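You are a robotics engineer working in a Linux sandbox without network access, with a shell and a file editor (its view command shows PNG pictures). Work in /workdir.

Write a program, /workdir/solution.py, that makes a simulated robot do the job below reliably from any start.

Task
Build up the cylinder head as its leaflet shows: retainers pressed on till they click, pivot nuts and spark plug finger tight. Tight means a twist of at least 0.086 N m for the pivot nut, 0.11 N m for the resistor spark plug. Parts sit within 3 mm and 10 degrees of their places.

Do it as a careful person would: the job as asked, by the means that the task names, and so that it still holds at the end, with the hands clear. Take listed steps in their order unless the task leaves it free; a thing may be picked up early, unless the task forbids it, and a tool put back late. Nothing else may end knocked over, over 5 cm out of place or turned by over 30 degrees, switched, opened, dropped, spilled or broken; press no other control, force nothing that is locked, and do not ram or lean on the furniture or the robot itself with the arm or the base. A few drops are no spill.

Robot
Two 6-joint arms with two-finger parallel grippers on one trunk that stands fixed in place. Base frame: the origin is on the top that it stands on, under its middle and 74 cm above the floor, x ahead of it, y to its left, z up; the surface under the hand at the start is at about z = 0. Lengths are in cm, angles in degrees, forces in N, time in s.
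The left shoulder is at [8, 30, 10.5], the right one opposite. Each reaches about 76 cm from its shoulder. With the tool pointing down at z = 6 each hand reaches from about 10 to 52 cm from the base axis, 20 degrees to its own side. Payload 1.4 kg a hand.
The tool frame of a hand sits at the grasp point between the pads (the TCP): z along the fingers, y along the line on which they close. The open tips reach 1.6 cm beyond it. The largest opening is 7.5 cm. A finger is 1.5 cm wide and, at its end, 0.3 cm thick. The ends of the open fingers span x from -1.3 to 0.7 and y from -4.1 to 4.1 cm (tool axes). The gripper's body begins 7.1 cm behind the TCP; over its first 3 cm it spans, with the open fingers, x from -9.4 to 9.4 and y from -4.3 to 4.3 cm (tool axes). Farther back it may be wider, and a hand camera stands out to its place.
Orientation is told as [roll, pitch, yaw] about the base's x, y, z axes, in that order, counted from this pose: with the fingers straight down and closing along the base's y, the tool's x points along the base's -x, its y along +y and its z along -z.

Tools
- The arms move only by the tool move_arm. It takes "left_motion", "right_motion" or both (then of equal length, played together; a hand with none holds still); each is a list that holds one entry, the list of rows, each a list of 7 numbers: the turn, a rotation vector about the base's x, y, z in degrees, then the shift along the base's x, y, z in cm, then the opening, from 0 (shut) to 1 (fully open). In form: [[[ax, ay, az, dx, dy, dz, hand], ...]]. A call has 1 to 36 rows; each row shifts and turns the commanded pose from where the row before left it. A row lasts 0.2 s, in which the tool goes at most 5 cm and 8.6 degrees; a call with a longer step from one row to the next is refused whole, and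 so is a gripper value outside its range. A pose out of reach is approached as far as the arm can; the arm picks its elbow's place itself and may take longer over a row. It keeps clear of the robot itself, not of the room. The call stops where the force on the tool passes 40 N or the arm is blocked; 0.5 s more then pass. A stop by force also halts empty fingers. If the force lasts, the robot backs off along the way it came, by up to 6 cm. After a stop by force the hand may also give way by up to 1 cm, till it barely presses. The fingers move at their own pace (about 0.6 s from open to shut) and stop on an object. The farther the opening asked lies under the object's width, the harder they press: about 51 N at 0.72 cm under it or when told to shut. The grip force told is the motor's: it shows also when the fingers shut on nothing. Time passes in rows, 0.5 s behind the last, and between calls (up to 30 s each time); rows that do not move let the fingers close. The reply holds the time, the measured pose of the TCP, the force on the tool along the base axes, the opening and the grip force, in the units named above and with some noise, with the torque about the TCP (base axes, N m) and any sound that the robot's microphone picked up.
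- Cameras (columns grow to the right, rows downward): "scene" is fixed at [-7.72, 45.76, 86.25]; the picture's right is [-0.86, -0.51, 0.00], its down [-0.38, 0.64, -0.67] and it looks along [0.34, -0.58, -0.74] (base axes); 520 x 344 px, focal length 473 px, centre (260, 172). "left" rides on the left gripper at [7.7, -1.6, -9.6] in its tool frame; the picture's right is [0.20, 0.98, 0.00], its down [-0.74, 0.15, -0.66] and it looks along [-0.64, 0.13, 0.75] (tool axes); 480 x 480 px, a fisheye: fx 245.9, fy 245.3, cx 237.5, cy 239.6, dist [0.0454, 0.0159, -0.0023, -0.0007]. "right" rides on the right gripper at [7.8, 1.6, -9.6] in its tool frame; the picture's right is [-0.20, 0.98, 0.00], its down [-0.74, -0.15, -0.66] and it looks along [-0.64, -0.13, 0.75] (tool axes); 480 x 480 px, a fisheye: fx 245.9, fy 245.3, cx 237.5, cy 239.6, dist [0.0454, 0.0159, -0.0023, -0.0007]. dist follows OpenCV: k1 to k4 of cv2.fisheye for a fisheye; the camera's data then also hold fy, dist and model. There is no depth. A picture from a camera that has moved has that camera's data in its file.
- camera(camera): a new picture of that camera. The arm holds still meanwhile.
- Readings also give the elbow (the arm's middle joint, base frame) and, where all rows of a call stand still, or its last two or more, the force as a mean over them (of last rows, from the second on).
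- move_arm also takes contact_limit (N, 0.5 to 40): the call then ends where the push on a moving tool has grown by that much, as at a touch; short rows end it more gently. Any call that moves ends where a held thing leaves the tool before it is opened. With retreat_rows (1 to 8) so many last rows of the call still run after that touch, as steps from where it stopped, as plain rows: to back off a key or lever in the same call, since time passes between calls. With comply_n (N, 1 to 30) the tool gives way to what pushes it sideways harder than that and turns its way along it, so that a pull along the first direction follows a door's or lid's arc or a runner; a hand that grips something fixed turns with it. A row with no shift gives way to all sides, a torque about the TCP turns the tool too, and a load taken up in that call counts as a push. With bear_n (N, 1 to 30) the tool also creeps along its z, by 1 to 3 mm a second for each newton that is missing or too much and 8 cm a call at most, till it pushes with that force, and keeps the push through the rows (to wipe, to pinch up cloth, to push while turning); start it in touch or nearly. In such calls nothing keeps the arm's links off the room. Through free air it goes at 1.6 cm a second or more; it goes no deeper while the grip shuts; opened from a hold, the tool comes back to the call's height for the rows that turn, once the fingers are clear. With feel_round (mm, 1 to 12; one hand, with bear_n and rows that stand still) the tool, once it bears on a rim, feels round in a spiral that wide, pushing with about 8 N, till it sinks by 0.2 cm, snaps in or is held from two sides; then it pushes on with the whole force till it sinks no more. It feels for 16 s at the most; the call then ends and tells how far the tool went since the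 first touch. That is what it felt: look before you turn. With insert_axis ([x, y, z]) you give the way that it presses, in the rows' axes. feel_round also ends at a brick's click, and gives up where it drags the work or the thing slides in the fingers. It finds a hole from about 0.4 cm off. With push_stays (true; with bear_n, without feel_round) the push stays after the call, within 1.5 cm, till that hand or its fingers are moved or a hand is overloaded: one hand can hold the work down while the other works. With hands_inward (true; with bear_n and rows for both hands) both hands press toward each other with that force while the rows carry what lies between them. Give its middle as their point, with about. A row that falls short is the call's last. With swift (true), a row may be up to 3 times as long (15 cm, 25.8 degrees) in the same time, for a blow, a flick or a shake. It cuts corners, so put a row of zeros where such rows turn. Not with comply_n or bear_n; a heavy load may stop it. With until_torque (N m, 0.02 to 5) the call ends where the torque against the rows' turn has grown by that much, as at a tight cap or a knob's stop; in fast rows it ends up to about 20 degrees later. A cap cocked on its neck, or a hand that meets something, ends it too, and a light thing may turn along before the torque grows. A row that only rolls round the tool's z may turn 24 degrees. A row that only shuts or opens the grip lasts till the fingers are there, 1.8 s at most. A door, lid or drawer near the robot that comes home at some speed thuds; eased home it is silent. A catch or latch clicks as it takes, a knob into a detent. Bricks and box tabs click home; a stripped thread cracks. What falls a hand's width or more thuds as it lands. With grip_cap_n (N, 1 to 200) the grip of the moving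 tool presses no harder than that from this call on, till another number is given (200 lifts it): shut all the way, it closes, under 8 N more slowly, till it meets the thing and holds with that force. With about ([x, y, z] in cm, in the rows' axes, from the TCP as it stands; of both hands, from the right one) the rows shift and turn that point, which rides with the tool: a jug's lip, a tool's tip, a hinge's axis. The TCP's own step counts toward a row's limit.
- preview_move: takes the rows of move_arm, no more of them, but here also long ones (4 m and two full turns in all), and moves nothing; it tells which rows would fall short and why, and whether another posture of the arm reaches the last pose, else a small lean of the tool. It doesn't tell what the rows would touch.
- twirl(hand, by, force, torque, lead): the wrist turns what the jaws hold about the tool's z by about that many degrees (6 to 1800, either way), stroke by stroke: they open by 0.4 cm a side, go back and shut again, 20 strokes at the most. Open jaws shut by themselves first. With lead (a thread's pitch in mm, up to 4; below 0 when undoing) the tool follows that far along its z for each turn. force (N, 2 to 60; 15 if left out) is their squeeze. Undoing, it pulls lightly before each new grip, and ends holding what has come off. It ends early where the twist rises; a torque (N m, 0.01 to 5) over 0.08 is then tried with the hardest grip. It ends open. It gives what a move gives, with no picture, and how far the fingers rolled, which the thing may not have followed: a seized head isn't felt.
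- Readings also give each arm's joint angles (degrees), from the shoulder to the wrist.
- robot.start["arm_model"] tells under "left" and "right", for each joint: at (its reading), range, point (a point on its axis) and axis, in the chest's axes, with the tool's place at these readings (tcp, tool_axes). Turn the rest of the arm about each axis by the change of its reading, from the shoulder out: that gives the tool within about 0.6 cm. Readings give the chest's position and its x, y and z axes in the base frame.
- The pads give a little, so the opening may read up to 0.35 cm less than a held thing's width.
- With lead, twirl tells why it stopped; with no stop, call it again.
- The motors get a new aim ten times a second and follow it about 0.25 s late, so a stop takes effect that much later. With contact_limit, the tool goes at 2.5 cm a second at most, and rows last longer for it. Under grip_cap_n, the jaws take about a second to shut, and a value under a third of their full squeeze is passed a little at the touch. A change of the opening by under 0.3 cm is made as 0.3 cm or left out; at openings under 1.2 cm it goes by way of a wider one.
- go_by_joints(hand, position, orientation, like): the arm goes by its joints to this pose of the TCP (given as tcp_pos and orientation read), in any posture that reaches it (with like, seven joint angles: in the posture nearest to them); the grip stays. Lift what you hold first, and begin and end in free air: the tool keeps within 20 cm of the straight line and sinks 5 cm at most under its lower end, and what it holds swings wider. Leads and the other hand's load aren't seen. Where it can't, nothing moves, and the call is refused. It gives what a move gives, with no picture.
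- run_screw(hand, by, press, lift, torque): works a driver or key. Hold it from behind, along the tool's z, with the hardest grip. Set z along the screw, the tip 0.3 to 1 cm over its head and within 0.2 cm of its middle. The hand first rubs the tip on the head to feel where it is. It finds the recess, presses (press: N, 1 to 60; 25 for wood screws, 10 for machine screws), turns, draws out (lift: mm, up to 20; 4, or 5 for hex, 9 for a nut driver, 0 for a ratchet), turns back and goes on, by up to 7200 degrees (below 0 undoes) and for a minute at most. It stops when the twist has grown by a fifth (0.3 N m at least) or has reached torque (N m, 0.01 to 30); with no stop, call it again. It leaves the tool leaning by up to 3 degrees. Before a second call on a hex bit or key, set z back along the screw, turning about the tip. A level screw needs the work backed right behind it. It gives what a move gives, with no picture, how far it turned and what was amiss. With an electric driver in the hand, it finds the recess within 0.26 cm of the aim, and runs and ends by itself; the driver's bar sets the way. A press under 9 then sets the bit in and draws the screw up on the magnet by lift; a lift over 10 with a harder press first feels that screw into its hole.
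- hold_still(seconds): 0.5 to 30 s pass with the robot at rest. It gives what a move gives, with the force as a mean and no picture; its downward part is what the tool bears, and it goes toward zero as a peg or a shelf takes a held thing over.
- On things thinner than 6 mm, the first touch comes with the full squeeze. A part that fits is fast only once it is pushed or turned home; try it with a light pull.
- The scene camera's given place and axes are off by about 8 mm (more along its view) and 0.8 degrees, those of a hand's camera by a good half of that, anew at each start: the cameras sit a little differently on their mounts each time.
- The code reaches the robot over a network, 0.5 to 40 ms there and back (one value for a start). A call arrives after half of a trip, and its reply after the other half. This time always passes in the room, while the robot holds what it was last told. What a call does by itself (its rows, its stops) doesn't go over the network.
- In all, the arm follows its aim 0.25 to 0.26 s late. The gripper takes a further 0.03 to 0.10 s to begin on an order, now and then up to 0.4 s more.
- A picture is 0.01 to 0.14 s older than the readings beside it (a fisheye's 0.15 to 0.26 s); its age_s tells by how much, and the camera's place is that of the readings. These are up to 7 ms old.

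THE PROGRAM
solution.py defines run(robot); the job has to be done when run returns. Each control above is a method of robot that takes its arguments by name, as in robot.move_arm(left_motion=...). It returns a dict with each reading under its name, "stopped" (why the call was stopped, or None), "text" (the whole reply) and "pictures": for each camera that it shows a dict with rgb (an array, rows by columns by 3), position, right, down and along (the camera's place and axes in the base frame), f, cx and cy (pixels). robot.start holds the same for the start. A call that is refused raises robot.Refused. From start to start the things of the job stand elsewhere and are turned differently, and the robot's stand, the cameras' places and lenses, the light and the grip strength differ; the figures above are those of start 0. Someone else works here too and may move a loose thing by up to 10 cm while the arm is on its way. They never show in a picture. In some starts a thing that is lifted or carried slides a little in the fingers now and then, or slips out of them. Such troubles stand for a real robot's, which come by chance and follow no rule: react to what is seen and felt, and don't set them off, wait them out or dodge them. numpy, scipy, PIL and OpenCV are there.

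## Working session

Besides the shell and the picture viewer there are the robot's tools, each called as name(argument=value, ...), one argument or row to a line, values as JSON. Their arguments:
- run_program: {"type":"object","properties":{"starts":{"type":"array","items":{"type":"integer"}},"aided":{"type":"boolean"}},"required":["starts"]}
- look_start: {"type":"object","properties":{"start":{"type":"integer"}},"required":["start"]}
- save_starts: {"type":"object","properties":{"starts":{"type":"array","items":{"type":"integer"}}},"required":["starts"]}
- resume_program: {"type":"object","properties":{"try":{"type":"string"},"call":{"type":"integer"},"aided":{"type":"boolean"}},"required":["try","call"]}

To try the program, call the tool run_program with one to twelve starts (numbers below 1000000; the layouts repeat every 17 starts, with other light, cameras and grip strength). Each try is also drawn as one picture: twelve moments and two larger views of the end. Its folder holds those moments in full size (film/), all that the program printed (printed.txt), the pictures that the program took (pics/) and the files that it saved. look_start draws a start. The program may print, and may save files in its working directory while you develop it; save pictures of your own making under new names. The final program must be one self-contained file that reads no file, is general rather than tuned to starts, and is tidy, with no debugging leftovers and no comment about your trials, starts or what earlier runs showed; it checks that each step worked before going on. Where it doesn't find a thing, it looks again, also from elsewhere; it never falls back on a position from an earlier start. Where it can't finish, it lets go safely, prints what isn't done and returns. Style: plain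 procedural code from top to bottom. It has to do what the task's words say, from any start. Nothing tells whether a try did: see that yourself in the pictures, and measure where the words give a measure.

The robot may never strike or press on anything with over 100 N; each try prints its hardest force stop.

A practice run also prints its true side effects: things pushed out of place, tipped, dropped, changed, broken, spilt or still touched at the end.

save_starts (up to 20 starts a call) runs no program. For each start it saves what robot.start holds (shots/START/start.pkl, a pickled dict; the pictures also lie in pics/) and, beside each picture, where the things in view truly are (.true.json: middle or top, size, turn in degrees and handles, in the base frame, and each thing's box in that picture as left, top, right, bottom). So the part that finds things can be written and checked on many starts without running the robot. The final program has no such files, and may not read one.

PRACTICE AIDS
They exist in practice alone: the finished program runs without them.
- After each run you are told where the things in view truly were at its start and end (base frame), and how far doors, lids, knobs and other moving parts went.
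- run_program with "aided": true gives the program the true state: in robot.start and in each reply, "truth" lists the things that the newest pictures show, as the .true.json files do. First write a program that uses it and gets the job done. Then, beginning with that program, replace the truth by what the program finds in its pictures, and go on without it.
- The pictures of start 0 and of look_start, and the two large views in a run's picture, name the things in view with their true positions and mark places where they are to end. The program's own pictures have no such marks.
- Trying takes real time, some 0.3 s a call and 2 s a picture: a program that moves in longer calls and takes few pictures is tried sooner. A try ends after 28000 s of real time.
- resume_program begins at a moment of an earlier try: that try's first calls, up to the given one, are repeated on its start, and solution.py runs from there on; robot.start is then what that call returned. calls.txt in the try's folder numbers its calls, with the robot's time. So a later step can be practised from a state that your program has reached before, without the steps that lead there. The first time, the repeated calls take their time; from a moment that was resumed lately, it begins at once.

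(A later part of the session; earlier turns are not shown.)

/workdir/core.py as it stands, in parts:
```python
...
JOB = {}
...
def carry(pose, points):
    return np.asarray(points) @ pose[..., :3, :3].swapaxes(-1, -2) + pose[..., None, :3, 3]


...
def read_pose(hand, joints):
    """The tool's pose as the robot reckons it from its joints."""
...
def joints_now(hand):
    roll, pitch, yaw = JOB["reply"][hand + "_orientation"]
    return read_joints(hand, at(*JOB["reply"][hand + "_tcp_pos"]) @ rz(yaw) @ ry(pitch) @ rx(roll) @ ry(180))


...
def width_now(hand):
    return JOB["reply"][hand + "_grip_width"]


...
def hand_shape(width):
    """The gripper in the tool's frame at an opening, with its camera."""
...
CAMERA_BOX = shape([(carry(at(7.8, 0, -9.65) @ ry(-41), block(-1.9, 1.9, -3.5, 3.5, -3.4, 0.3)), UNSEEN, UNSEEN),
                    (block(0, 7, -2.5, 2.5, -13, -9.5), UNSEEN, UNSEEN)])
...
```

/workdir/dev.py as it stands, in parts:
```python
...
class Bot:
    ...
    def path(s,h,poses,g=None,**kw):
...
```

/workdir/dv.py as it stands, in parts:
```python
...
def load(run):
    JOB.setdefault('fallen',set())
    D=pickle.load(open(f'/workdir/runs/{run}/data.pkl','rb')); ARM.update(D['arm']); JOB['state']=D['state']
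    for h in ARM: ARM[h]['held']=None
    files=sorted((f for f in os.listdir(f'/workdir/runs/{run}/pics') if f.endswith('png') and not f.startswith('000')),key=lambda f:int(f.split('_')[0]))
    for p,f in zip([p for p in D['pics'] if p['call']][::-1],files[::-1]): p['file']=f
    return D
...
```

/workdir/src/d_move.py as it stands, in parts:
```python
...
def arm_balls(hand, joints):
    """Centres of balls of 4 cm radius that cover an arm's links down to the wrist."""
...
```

```bash
cd /workdir && free -m; cat /sys/fs/cgroup/memory.max /sys/fs/cgroup/memory.events /sys/fs/cgroup/memory.peak 2>/dev/null; ls -l --time-style=full-iso runs/032_start37/{log.txt,calls.txt,ck0.pkl,film.png} runs/032_start38/{log.txt,ck3.pkl,ck0.pkl} | cut -c30-; grep -c "robot's body" runs/0{29,30,32}*/log.txt | grep -v ":0"; export OMP_NUM_THREADS=1; python - <<'EOF'
from dv import *
import glob
for run in [r[5:] for r in sorted(glob.glob('runs/0[23][092]_*')) if os.path.exists(r+'/data.pkl') and os.path.exists(r+'/log.txt')]:
    D=load(run); R=[r for r in D['replies'] if "robot's body" in r[3]['text']]
    for r in R[:200:12]:
        JOB['reply']=r[3]; h='left' if 'left hand out' in r[3]['text'] else 'right'; j=joints_now(h); tool=read_pose(h,j)
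        d=lambda P:np.min(norm(P[:,:2],axis=1)).round(1)
        H=carry(tool,hand_shape(round(width_now(h),1))['corners']); C=carry(tool,CAMERA_BOX['corners']); B=arm_balls(h,j)
        print(run,r[0],h,tool[:3,3],'z',tool[:3,2],'hand',d(H),'cam',d(C),C[norm(C[:,:2],axis=1).argmin()],'balls',d(B),B[norm(B[:,:2],axis=1).argmin()])
EOF
```

```text
               total        used        free      shared  buff/cache   available
Mem:            3984         359        3107          13         753        3625
Swap:              0           0           0
914 1970-01-01 00:00:00.000000000 +0000 runs/032_start37/calls.txt
276 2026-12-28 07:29:27.578080795 +0000 runs/032_start37/ck0.pkl
206 1970-01-01 00:00:00.000000000 +0000 runs/032_start37/film.png
359 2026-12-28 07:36:52.147137265 +0000 runs/032_start37/log.txt
273 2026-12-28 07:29:11.602238768 +0000 runs/032_start38/ck0.pkl
516 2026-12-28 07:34:33.816190343 +0000 runs/032_start38/ck3.pkl
381 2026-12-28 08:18:54.206822823 +0000 runs/032_start38/log.txt
runs/029_start4/log.txt:1
runs/029_start7/log.txt:1
runs/029_start9/log.txt:3
runs/030_start30/log.txt:1
runs/030_start38/log.txt:1
runs/032_start13/log.txt:32
runs/032_start30/log.txt:99
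029_start4 66 left [-1.07 14.24 14.39] z [-0.04  0.04 -1.  ] hand 6.1 cam 11.5 [ 0.67 11.5  27.22] balls 12.0 [-4.31 11.2  38.44]
029_start7 381 left [ 12.17 -20.03   2.89] z [-0.4 -0.2 -0.9] hand 17.8 cam 21.8 [ 15.04 -15.84  11.3 ] balls 11.4 [11.35  1.45 26.91]
029_start9 809 right [ 16.32 -36.     4.79] z [ 0.34  0.4  -0.85] hand 36.9 cam 33.4 [ 14.74 -30.    19.81] balls 27.6 [  5.51 -27.06  36.44]
030_start30 84 right [  1.81 -17.99  10.43] z [ 0.12  0.21 -0.97] hand 9.5 cam 18.7 [  2.58 -18.49  20.21] balls 18.3 [ -2.97 -18.09  26.95]
030_start38 329 left [-7.74 14.74 14.81] z [-0.23  0.09 -0.97] hand 8.6 cam 12.2 [-3.24 11.73 26.89] balls 12.7 [-7.27 10.47 31.47]
032_start13 874 left [17.23  5.18 13.49] z [ 0.74 -0.26 -0.61] hand 4.8 cam 9.3 [ 6.96  6.22 21.78] balls 10.1 [ 2.12  9.83 20.28]
032_start13 928 left [17.27  5.07 13.95] z [ 0.75 -0.26 -0.61] hand 4.8 cam 9.2 [ 6.96  6.07 22.19] balls 10.0 [ 2.14  9.73 20.7 ]
032_start13 979 left [17.04  5.53 14.22] z [ 0.76 -0.28 -0.59] hand 5.0 cam 9.5 [ 6.56  6.8  22.21] balls 10.5 [ 1.76 10.36 20.48]
032_start30 887 left [16.96  5.07 13.27] z [ 0.72 -0.27 -0.63] hand 4.7 cam 9.3 [ 6.94  6.17 21.85] balls 10.0 [ 2.07  9.81 20.48]
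032_start30 946 left [17.25  5.11 14.16] z [ 0.75 -0.27 -0.6 ] hand 4.8 cam 9.2 [ 6.85  6.19 22.27] balls 10.0 [ 2.04  9.82 20.68]
032_start30 1035 left [17.39  5.24 14.31] z [ 0.76 -0.26 -0.59] hand 5.0 cam 9.3 [ 6.87  6.27 22.28] balls 10.1 [ 2.07  9.88 20.61]
032_start30 1090 left [17.05  5.78 13.98] z [ 0.78 -0.28 -0.55] hand 5.2 cam 9.4 [ 6.25  7.06 21.52] balls 10.7 [ 1.51 10.6  19.57]
032_start30 1166 left [17.23  5.27 13.97] z [ 0.76 -0.27 -0.6 ] hand 5.0 cam 9.3 [ 6.77  6.35 22.01] balls 10.2 [ 1.98  9.99 20.39]
032_start30 1223 left [16.99  6.14 14.33] z [ 0.77 -0.27 -0.58] hand 5.5 cam 9.6 [ 6.32  7.19 22.09] balls 10.9 [ 1.55 10.79 20.33]
032_start30 1296 left [17.09  5.22 13.65] z [ 0.74 -0.26 -0.62] hand 4.9 cam 9.3 [ 6.89  6.18 22.03] balls 10.1 [ 2.06  9.87 20.63]
032_start30 1350 left [16.95  5.37 14.25] z [ 0.75 -0.27 -0.61] hand 4.8 cam 9.2 [ 6.63  6.45 22.47] balls 10.2 [ 1.77 10.02 20.89]
032_start30 1400 left [17.18  5.31 14.56] z [ 0.77 -0.28 -0.58] hand 4.8 cam 9.3 [ 6.63  6.56 22.46] balls 10.3 [ 1.82 10.1  20.66]
```

```bash
cd /workdir && ls && wc -l src/* && cat build.sh && cat ed.py
```

```text
__pycache__
ba.py
ba_fing.pkl
ba_fing.py
ba_head.pkl
ba_head.py
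ba_parts.py
bb.py
build.sh
cal1.pkl
cal1.py
cal2.py
ck
core.py
crop.py
dev.py
dv.py
dv_old.py
dv_old2.py
e1.py
e2.py
e3.py
e4.py
e5.py
e6.py
ed.py
first.py
hand3.pkl
kin.py
models.py
mont.py
p1.txt
p2.txt
pics
pr.sh
pv.py
rp.py
runs
sfm0.pkl
sfm0.py
shots
show.py
solution.py
springs.pkl
src
src_029
src_030
src_031
src_old
start0
sv.py
t1.py
t10.py
t11.py
t12.py
t13.py
t14.py
t15.py
t16.py
t17.py
t2.py
t3.py
t4.py
t5.py
t6.py
t7.py
t8.py
t9.py
t_blue.py
t_body.py
t_ck.py
t_coil.py
t_col.py
t_hand.py
t_hand2.py
t_hand3.py
t_hand4.py
t_head.py
t_head2.py
t_lag.py
t_leaf.py
t_level.py
t_part.py
t_plan.py
t_rim.py
t_seat.py
t_seen.py
t_spot.py
t_spring.py
t_spring2.py
t_spring3.py
t_spring4.py
t_spring5.py
t_tight.py
t_watch.py
v
vis.py
zoom.py
  191 src/a_base.py
  211 src/b_shapes.py
  283 src/c_see.py
  210 src/d_move.py
  217 src/e_find.py
  170 src/e_survey.py
  174 src/f_plan.py
  222 src/g_handle.py
  264 src/h_fit.py
 1942 total
#!/bin/bash
cd /workdir && cat src/[a-z]_*.py > core.py
import re
def _p(f): return 'src/'+f+('' if f.endswith('.py') else '.py')
def sub(f,a,b,n=1):
    s=open(_p(f)).read(); assert s.count(a)>=1,(f,a); open(_p(f),'w').write(s.replace(a,b) if n==0 else s.replace(a,b,n))
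def func(f,name,new):
    s=open(_p(f)).read(); m=re.search(r'^(@lru_cache\(\w+\)\n)?def '+name+r'\(.*?(?=\n\n\n\S|\Z)',s,re.S|re.M); assert m,(f,name)
    tail=s[m.end():]; new=new.strip('\n')
    open(_p(f),'w').write((s[:m.start()]+new+tail if new else s[:m.start()].rstrip('\n')+tail).rstrip('\n')+'\n')
```

```bash
cd /workdir && cat src/a_base.py src/b_shapes.py
```

```text
"""Builds up the cylinder head as its leaflet shows.

Lengths are in cm and angles in degrees. A pose is a 4 x 4 matrix.
"""
from functools import lru_cache
from itertools import product

import cv2
import numpy as np
from numpy.linalg import inv, norm
from scipy.spatial import ConvexHull, cKDTree

HANDS = ("left", "right")
JOB = {}
ARM = {}
THINGS = []


# ---------------------------------------------------------------- poses

def at(x=0.0, y=0.0, z=0.0):
    pose = np.tile(np.eye(4), np.broadcast(x, y, z).shape + (1, 1))
    pose[..., 0, 3], pose[..., 1, 3], pose[..., 2, 3] = x, y, z
    return pose


def about(axis, angle):
    i, j = (axis + 1) % 3, (axis + 2) % 3
    cos, sin = np.cos(np.radians(angle)), np.sin(np.radians(angle))
    pose = np.tile(np.eye(4), np.shape(angle) + (1, 1))
    pose[..., i, i], pose[..., i, j], pose[..., j, i], pose[..., j, j] = cos, -sin, sin, cos
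    return pose


def rx(angle):
    return about(0, angle)


def ry(angle):
    return about(1, angle)


def rz(angle):
    return about(2, angle)


def from_step(step):
    """The pose of a shift and a rotation vector."""
    pose = at(*step[:3])
    pose[:3, :3] = cv2.Rodrigues(np.radians(step[3:]))[0]
    return pose


def to_step(pose):
    return np.r_[pose[:3, 3], np.degrees(cv2.Rodrigues(pose[:3, :3].copy())[0][:, 0])]


def from_axes(position, axes):
    u, _, v = np.linalg.svd(np.array(axes, float).T)
    pose = at(*position)
    pose[:3, :3] = u @ v
    return pose


def carry(pose, points):
    return np.asarray(points) @ pose[..., :3, :3].swapaxes(-1, -2) + pose[..., None, :3, 3]


def unit(vectors):
    return vectors / (norm(vectors, axis=-1, keepdims=True) + 1e-12)


def thinned(points, gap):
    return points[np.unique((points / gap).round(), axis=0, return_index=True)[1]]


def between(start, end, count):
    """Poses along the straight way from start (left out) to end."""
    step = to_step(inv(start) @ end)
    return np.array([start @ from_step(step * k / count) for k in range(1, count + 1)])


def downward(yaw, lean=0.0):
    """Fingers down and leaning away from the camera's side by lean, the whole turned by yaw."""
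    return rz(yaw) @ ry(180 - np.asarray(lean))


# ---------------------------------------------------------------- the arms' geometry

def learn_arm(hand, start):
    """Reduces the arm's model to a base, three links in a plane and a wrist."""
    model, used = start["arm_model"][hand], [0, 1, 3, 4, 5, 6]
    chest = np.array(start["chest position"])
    points, axes = np.array(model["point"])[used] + chest, unit(np.array(model["axis"])[used])
    tool = from_axes(model["tcp"] + chest, model["tool_axes"])
    wrist = points[4] + axes[4] * np.linalg.lstsq(np.c_[axes[4], -axes[5]], points[5] - points[4], rcond=None)[0][0]
    outward = unit(np.array([axes[1, 1], -axes[1, 0]]))
    plane = np.array([[(p[:2] - points[0, :2]) @ outward, p[2]] for p in (*points[1:4], wrist)])
    arm = ARM[hand] = dict(base=points[0, :2], shoulder=plane[0], links=norm(np.diff(plane, axis=0), axis=1),
                           tip=at(*carry(inv(tool), [wrist])[0] * -1), grip=1.0, held=None)
    sign = np.sign([axes[0, 2], 1, 1, 1, axes[4] @ np.r_[outward, 0], axes[5] @ tool[:3, 2]])
    limits = read_joints(hand, tool)[:, None] + sign[:, None] * (np.array(model["range"]) - np.c_[model["at"]])[used]
    arm["limits"] = np.sort(limits, axis=1)


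def read_pose(hand, joints):
    """The tool's pose as the robot reckons it from its joints."""
    arm, joints = ARM[hand], np.asarray(joints)
    slopes = np.cumsum(joints[..., 1:4], axis=-1)
    out = arm["shoulder"][0] + np.sin(np.radians(slopes)) @ arm["links"]
    up = arm["shoulder"][1] + np.cos(np.radians(slopes)) @ arm["links"]
    return (at(*arm["base"]) @ rz(joints[..., 0]) @ at(out, 0, up) @ ry(slopes[..., 2])
            @ rx(-joints[..., 4]) @ rz(joints[..., 5]) @ arm["tip"])


def read_joints(hand, pose):
    """The inverse of read_pose; not a number where the pose is too far."""
    arm = ARM[hand]
    wrist = at(*-arm["base"]) @ pose @ inv(arm["tip"])
    yaw = np.arctan2(wrist[..., 1, 3], wrist[..., 0, 3])
    wrist = rz(-np.degrees(yaw)) @ wrist
    slope = np.arctan2(wrist[..., 0, 2], wrist[..., 2, 2]) % (2 * np.pi)
    level = ry(-np.degrees(slope)) @ wrist
    upper, fore, last = arm["links"]
    out = wrist[..., 0, 3] - last * np.sin(slope) - arm["shoulder"][0]
    up = wrist[..., 2, 3] - last * np.cos(slope) - arm["shoulder"][1]
    cos = (out ** 2 + up ** 2 - upper ** 2 - fore ** 2) / (2 * upper * fore)
    elbow = np.arccos(np.where(abs(cos) < 1, cos, np.nan))
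    shoulder = np.arctan2(out, up) - np.arctan2(fore * np.sin(elbow), upper + fore * np.cos(elbow))
    return np.degrees(np.stack([yaw, shoulder, elbow, slope - shoulder - elbow, np.arcsin(wrist[..., 1, 2].clip(-1, 1)),
                                np.arctan2(-level[..., 0, 1], level[..., 0, 0])], axis=-1))


def errors_of(hand, state):
    """An arm's joint offsets, base error and tool error in the calibration's state."""
    own = state[18 * HANDS.index(hand):]
    base = at(*ARM[hand]["base"])
    return own[:6], base @ from_step(own[6:12]) @ inv(base), from_step(own[12:18])


def true_pose(hand, joints, state=None):
    offsets, base, tool = errors_of(hand, JOB["state"] if state is None else state)
    return base @ read_pose(hand, joints + offsets) @ tool


def joints_for(hand, pose):
    offsets, base, tool = errors_of(hand, JOB["state"])
    return read_joints(hand, inv(base) @ pose @ inv(tool)) - offsets


def leeway(hand, joints):
    """How far the joints are from the nearest of their limits."""
    limits = ARM[hand]["limits"]
    return np.nan_to_num(np.minimum(joints - limits[:, 0], limits[:, 1] - joints).min(axis=-1), nan=-99)


def within_limits(hand, joints):
    return np.clip(joints, ARM[hand]["limits"][:, 0] + 0.2, ARM[hand]["limits"][:, 1] - 0.2)


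def other_than(hand):
    return HANDS[hand == "left"]


def joints_now(hand):
    roll, pitch, yaw = JOB["reply"][hand + "_orientation"]
    return read_joints(hand, at(*JOB["reply"][hand + "_tcp_pos"]) @ rz(yaw) @ ry(pitch) @ rx(roll) @ ry(180))


def tool_now(hand):
    return true_pose(hand, joints_now(hand))


def width_now(hand):
    return JOB["reply"][hand + "_grip_width"]


def head_pose(state=None):
    x, y, yaw = (JOB["state"] if state is None else state)[36:]
    return at(x, y) @ rz(yaw)


def calibrate(misfit, weight):
    """Takes one more measurement into the estimate of both arms' errors and the head's place."""
    before, state = JOB["state"], JOB["state"].copy()
    for _ in range(3):
        now = misfit(state)
        slope = np.array([misfit(state + 1e-3 * e) - now for e in np.eye(len(state))]).T * 1e3
        known = JOB["known"] + slope.T @ weight @ slope
        state = state - np.linalg.solve(known, slope.T @ weight @ now + JOB["known"] @ (state - before))
    JOB.update(state=state, known=known)


# ---------------------------------------------------------------- shapes

UNSEEN, ANY, DARK, GREY, STEEL, BRASS, PALE = range(7)
DECK = 8.42
STUD_TOP = 13.94
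SIDES = (-2.1, 2.1)
VALVE_X, ROD_X, PLUG_X = -2.5, 2.0, -7.2
ROD_LENGTH = 11.5
PITCH = 0.125
ROD_HOLES = (-2.2, 2.2)
MOUNT = {
    "left": from_axes([7.8, -1.6, -9.65], [[0.203, 0.979, 0], [-0.738, 0.153, -0.657], [-0.643, 0.133, 0.754]]),
    "right": from_axes([7.8, 1.6, -9.65], [[-0.203, 0.979, 0], [-0.738, -0.153, -0.657], [-0.643, -0.133, 0.754]]),
}


def ring(radius, z, x=0.0, y=0.0, corners=20):
    angle = np.arange(corners) * 2 * np.pi / corners
    return np.c_[x + radius * np.cos(angle), y + radius * np.sin(angle), np.full(corners, z)]


def drum(radius, low, high, x=0.0, y=0.0, corners=20):
    return np.r_[ring(radius, low, x, y, corners), ring(radius, high, x, y, corners)]


def block(x0, x1, y0, y1, z0, z1):
    return np.array([[x, y, z] for x in (x0, x1) for y in (y0, y1) for z in (z0, z1)], float)


def rounded(x0, x1, half, radius, z):
    centres = [(x1 - radius, half - radius), (x0 + radius, half - radius),
               (x0 + radius, radius - half), (x1 - radius, radius - half)]
    return np.concatenate([np.roll(ring(radius, z, x, y, 24), -6 * k, axis=0)[:7] for k, (x, y) in enumerate(centres)])


def shape(solids, loops=()):
    """Convex solids (corners, look of the outline, look of the creases) and flat loops (corners, look)."""
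    ends, normals, looks, owners, planes = [], [], [], [], []
    for owner, (corners, outline, crease) in enumerate(solids):
        hull = ConvexHull(corners)
        for i, neighbours in enumerate(hull.neighbors):
            for k, j in enumerate(neighbours):
                bend = hull.equations[i, :3] @ hull.equations[j, :3]
                if j > i and bend < 0.99999:
                    ends.append(corners[np.delete(hull.simplices[i], k)])
                    normals.append(hull.equations[[i, j], :3])
                    looks.append([outline, crease if bend < 0.75 else UNSEEN])
                    owners.append(owner)
        planes.append(hull.equations[np.unique(hull.equations.round(5), axis=0, return_index=True)[1]])
    for corners, look in loops:
        normal = unit(np.cross(corners[1] - corners[0], corners[len(corners) // 2] - corners[0]))
        for pair in zip(corners, np.roll(corners, -1, axis=0)):
            ends.append(pair)
            normals.append([normal, normal])
            looks.append([UNSEEN, look])
            owners.append(-1)
    dots = np.concatenate([np.linspace(a, b, int(norm(b - a) / 0.5) + 2) for a, b in ends])
    middle = (dots.min(axis=0) + dots.max(axis=0)) / 2
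    return dict(ends=np.array(ends), normals=np.array(normals), looks=np.array(looks), owners=np.array(owners),
                planes=np.concatenate(planes), firsts=np.cumsum([0] + [len(p) for p in planes[:-1]]),
                outlines=np.array([solid[1] for solid in solids]), corners=np.concatenate([s[0] for s in solids]),
                dots=thinned(dots, 0.45),
                splits=np.cumsum([len(solid[0]) for solid in solids[:-1]], dtype=int),
                middle=middle, radius=norm(dots - middle, axis=1).max())


def distances_to(form, points):
    """About how far each point is outside a shape; below zero inside it."""
    depths = points @ form["planes"][:, :3].T + form["planes"][:, 3]
    return np.maximum.reduceat(depths, form["firsts"], axis=1).min(axis=1)


def head_shape():
    """Origin on the table between the studs, x toward the holes for the push rods."""
    top = rounded(-8.8, 4.4, 5.5, 1.4, DECK)
    solids = [(np.r_[top, top - [0, 0, 0.25]], UNSEEN, UNSEEN),
              (np.r_[rounded(-8.7, 4.3, 5.4, 1.4, DECK - 0.1), rounded(-8.7, 4.3, 5.4, 1.4, 2.4)], UNSEEN, UNSEEN),
              (block(-9.15, 5.1, -6.55, 6.55, 0, 1), GREY, UNSEEN)]
    loops = [(top, GREY), (ring(0.71, DECK, PLUG_X), DARK), (ring(1.3, DECK, PLUG_X, corners=28), ANY),
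             (rounded(-4.19, 3.46, 4.18, 1, DECK + 0.45), ANY), (rounded(-4.61, 3.88, 4.6, 1.42, DECK + 0.45), ANY)]
    for y in SIDES:
        solids += [(drum(0.58, DECK, 12.29, 0, y), DARK, UNSEEN), (drum(0.415, 12.29, STUD_TOP, 0, y), DARK, UNSEEN),
                   (drum(0.745, DECK, 9.09, VALVE_X, y), ANY, UNSEEN), (drum(0.3, DECK, 10.5, VALVE_X, y), ANY, UNSEEN),
                   (drum(0.26, 10.5, 12.31, VALVE_X, y), ANY, UNSEEN)]
        loops.append((ring(0.418, DECK, ROD_X, y), DARK))
    return shape(solids, loops)


def guide_shape():
    """Origin between the holes for the studs, x toward the channel."""
    solids = [(block(-0.96, 0.965, -3.31, 3.31, 0, 0.21), BRASS, UNSEEN),
              (block(0.965, 3.035, -3.31, 3.31, 1.36, 1.61), BRASS, ANY),
              (block(0.965, 1.165, -3.31, 3.31, 0, 1.36), BRASS, UNSEEN),
              (block(2.835, 3.035, -3.31, 3.31, 0, 1.36), BRASS, UNSEEN)]
    return shape(solids, [(ring(0.64, 0.21, 0, y), ANY) for y in SIDES] + [(ring(0.376, 1.61, ROD_X, y), DARK) for y in SIDES])


def rocker_shape():
    """Origin under the hole, x toward the dome for the push rod."""
    half = np.r_[ring(0.88, 0, ROD_X, corners=16)[:5], [[-1.2, 0.92, 0], [-3.06, 0.62, 0]]]
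    plate = np.r_[half, half * [1, -1, 1]]
    wall = np.array([[x, y, z] for y in (0.78, 0.9)
                     for x, z in ((-1.09, 0.76), (-1.09, 1.38), (-0.72, 1.69), (0.76, 1.69), (2.01, 1.07), (2.01, 0.76))])
    lug = block(-2.95, -1.92, 0.38, 0.62, 0, 0.49)
    solids = [np.r_[plate + [0, 0, 0.49], plate + [0, 0, 0.76]], wall, wall * [1, -1, 1], lug, lug * [1, -1, 1],
              np.r_[ring(0.57, 0.76, ROD_X), ring(0.43, 1.04, ROD_X), ring(0.17, 1.19, ROD_X)], drum(0.66, 0.1, 0.49, ROD_X)]
    pad = block(-3.03, -2.03, -0.45, 0.45, 0.79, 0.79)[[0, 4, 6, 2]]
    return shape([(corners, STEEL, UNSEEN) for corners in solids], [(ring(0.43, 0.76), DARK), (pad, ANY)])


def rod_shape():
    end = np.r_[ring(0.1, 0.02, corners=12), ring(0.23, 0.1, corners=12), ring(0.3, 0.3, corners=12)]
    return shape([(np.r_[end, [0, 0, ROD_LENGTH] - end], ANY, UNSEEN)])


@lru_cache(None)
def coil_shape(phase):
    """The gleam along a spring's wire: six turns, of which the outer ones are closed."""
    turn = np.arange(0, 2161, 30)
    height = np.interp(turn, [0, 260, 400, 1760, 1900, 2160], [0.11, 0.23, 0.4, 2.6, 2.77, 2.89])
    cuts = carry(rz(turn + phase) @ at(1.03, 0, height) @ rx(90), ring(0.09, 0, corners=6))
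    form = shape([(np.r_[first, last], PALE, UNSEEN) for first, last in zip(cuts, cuts[1:])])
    lengthwise = norm(form["ends"][:, 0] - form["ends"][:, 1], axis=1) > 0.3
    return dict(form, **{key: form[key][lengthwise] for key in ("ends", "normals", "looks", "owners")})


def leaflet_shape():
    """An easel of card; x points away from the reader."""
    corners = np.array([[x, y, z] for y in (-21.15, 21.15) for x, z in ((-9.62, 0.08), (5.2, 26.45), (9.6, 0))])
    form = shape([(corners, UNSEEN, UNSEEN)], [(corners[[0, 1, 4, 3]], GREY)])
    front = np.linspace(np.linspace(corners[0], corners[1], 20), np.linspace(corners[3], corners[4], 20), 29)
    return dict(form, dots=np.r_[form["dots"], front.reshape(-1, 3)])


SHAPES = {
    "head": head_shape(),
    "leaflet": leaflet_shape(),
    "shoulder": shape([(block(-3.6, 3.6, -10, 10, 0, 0.8), UNSEEN, UNSEEN), (drum(5.2, 0, 14), UNSEEN, UNSEEN),
                       (drum(7.4, 8, 16), UNSEEN, UNSEEN)]),
    "mast": shape([(drum(5.4, 0, 3.5), UNSEEN, UNSEEN), (drum(3.2, 0, 8), UNSEEN, UNSEEN),
                   (drum(5.2, 8, 50, corners=12), UNSEEN, UNSEEN)]),
    "link": shape([(block(-4.5, 4.5, -4.5, 4.5, -4, 30), UNSEEN, UNSEEN)]),
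    "stand": shape([(block(-1.6, 1.6, -8.4, 4.05, 0, 2.6), ANY, ANY), (block(-1.58, 1.58, -9.55, 5.2, 0, 0.1), ANY, UNSEEN)],
                   [(ring(0.37, 2.6, 0, y), DARK) for y in ROD_HOLES] + [(ring(0.7, 2.6, 0, -6.6), DARK)]),
    "guide": guide_shape(),
    "rocker": rocker_shape(),
    "rod": rod_shape(),
    "spring": shape([(drum(1.08, 0.03, 2.97), GREY, UNSEEN)]),
    "retainer": shape([(np.r_[drum(1.09, 0.54, 0.84), drum(1.03, 0.48, 0.9)], BRASS, UNSEEN), (drum(0.68, 0, 0.5), BRASS, UNSEEN)],
                      [(ring(0.35, 0.9), ANY)]),
    "nut": shape([(carry(rz(30), drum(0.866, 1.16, 2.36, corners=6)), BRASS, ANY),
                  (np.r_[ring(0.57, 0), drum(0.665, 0.3, 1.16)], BRASS, UNSEEN)],
                 [(ring(0.425, 0)[::-1], DARK), (ring(0.425, 2.36), DARK)]),
    "plug": shape([(drum(0.69, 0, 1.19), DARK, UNSEEN), (drum(1.015, 1.19, 1.95), ANY, UNSEEN),
                   (drum(1.03, 1.95, 3.05), UNSEEN, UNSEEN), (np.r_[ring(0.65, 3.05), ring(0.59, 6.38)], PALE, UNSEEN),
                   (drum(0.23, 6.38, 7.3), ANY, UNSEEN)]),
}


@lru_cache(128)
def hand_shape(width):
    """The gripper in the tool's frame at an opening, with its camera."""
    def section(z, front, back, inner, outer, outer_back):
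        return np.array([[front, inner, z], [front, outer, z], [back, inner, z], [back, outer_back, z]])

    tip, middle = section(1.455, 0.603, -0.575, 0.008, 0.289, 0.289), section(-0.943, 0.561, -2.654, 0.069, 0.707, 0.5)
    root = section(-5.1, 0.632, -6.469, 0.36, 2.339, 1.5)
    finger = [(np.r_[tip, middle], DARK), (np.r_[middle, root], DARK), (block(-6, 0.9, 0.1, 2.6, -7.4, -4.8), UNSEEN)]
    solids = [((corners + [0, width / 2, 0]) * [1, side, 1], look, UNSEEN) for side in (1, -1) for corners, look in finger]
    return shape(solids + [(block(-9.4, 0.6, -4.6, 4.6, -10, -6.6), UNSEEN, UNSEEN),
                           (drum(2.833, -17, -9.8, -4.4, corners=40), DARK, UNSEEN)])


# ---------------------------------------------------------------- the parts and their places

ROUND = np.arange(0, 360, 15)
X_AXIS, Y_AXIS, Z_AXIS = np.eye(3)[:, None]
RADIAL = ring(1, 0, corners=24)[:12]

# rests: how a part lies on the table, and how else it may lie after a fall. grips: where the pads meet it, the lines
# on which they may close, the width and how far the pads' point lies beyond the tool's; the first grip is the one to
# fit it with. gates: the heights at which it may catch on its way down. seat: the height at which it is let go.
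PARTS = {
    "guide": dict(name="push rod guide", brass=True, places=[(0, 0)], turns=[0], force=35,
                  rests=[at(), at(z=1.61) @ rx(180), at(z=3.035) @ ry(90), at(z=3.31) @ rx(90), at(z=3.31) @ rx(-90)],
                  grips=[((1.9, 0, 1), Y_AXIS, 6.62, 0.9)] + [((2, y, 1.1), X_AXIS, 2.1, 0.9) for y in (-2.2, 0, 2.2)],
                  gates=(13.95, 12.35, 9.05), seat=8.45),
    "spring": dict(name="valve spring", brass=False, places=[(VALVE_X, y) for y in SIDES], turns=ROUND, force=20,
                   rests=[at(), at(z=1.1) @ ry(90)], grips=[((0, 0, 2.1), RADIAL, 2.1, 0.9)],
                   gates=(12.3, 9.1), seat=8.45, length=3),
    "retainer": dict(name="spring retainer", brass=True, places=[(VALVE_X, y) for y in SIDES], turns=ROUND, force=35,
                     rests=[at(), at(z=0.9) @ rx(180)], grips=[((0, 0, 0.7), RADIAL, 2.2, 1.15)],
                     gates=(12.3, 11.8), seat=11.2),
    "rod": dict(name="push rod", brass=False, places=[(ROD_X, y) for y in SIDES], turns=ROUND, force=35,
                rests=[at(z=0.3) @ ry(90)], grips=[((0, 0, 10.6), RADIAL, 0.6, 0.9), ((0, 0, 6.5), Y_AXIS, 0.6, 0.9)],
                gates=(10.05, 8.42, 4.6), seat=3.8, length=ROD_LENGTH),
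    "rocker": dict(name="rocker arm", brass=False, places=[(0, y) for y in SIDES], turns=[0], force=35,
                   rests=[at(), at(z=1.69) @ rx(180), at(z=0.91) @ rx(90), at(z=0.91) @ rx(-90)],
                   grips=[((0.2, 0, 1.1), Y_AXIS, 1.94, 0.9), ((1.7, 0, 0.75), Y_AXIS, 1.8, 0.9),
                          ((-1.5, 0, 0.7), Y_AXIS, 1.8, 0.9), ((-0.1, 0, 0.7), X_AXIS, 5.95, 0.9)],
                   gates=(13.8, 12.75), seat=12.1),
    "nut": dict(name="pivot nut", brass=True, places=[(0, y) for y in SIDES], turns=ROUND, force=35,
                rests=[at(z=0.75) @ ry(90), at(), at(z=2.36) @ rx(180)],
                grips=[((0, 0, 1.75), RADIAL, 1.73, 1.15), ((0, 0, 1.18), Z_AXIS, 2.36, 1.15)],
                gates=(14.0,), seat=13.5, hexagon=1.85, tight=12.8, twist=0.14),
    "plug": dict(name="spark plug", brass=False, places=[(PLUG_X, 0)], turns=ROUND, force=35,
                 rests=[at(z=0.97) @ ry(90)], grips=[((0, 0, 2.5), Y_AXIS, 2.17, 1.0), ((0, 0, 4.4), Y_AXIS, 1.3, 1.0)],
                 gates=(8.42,), seat=7.8, hexagon=2.6, tight=7.3, twist=0.18),
}
```

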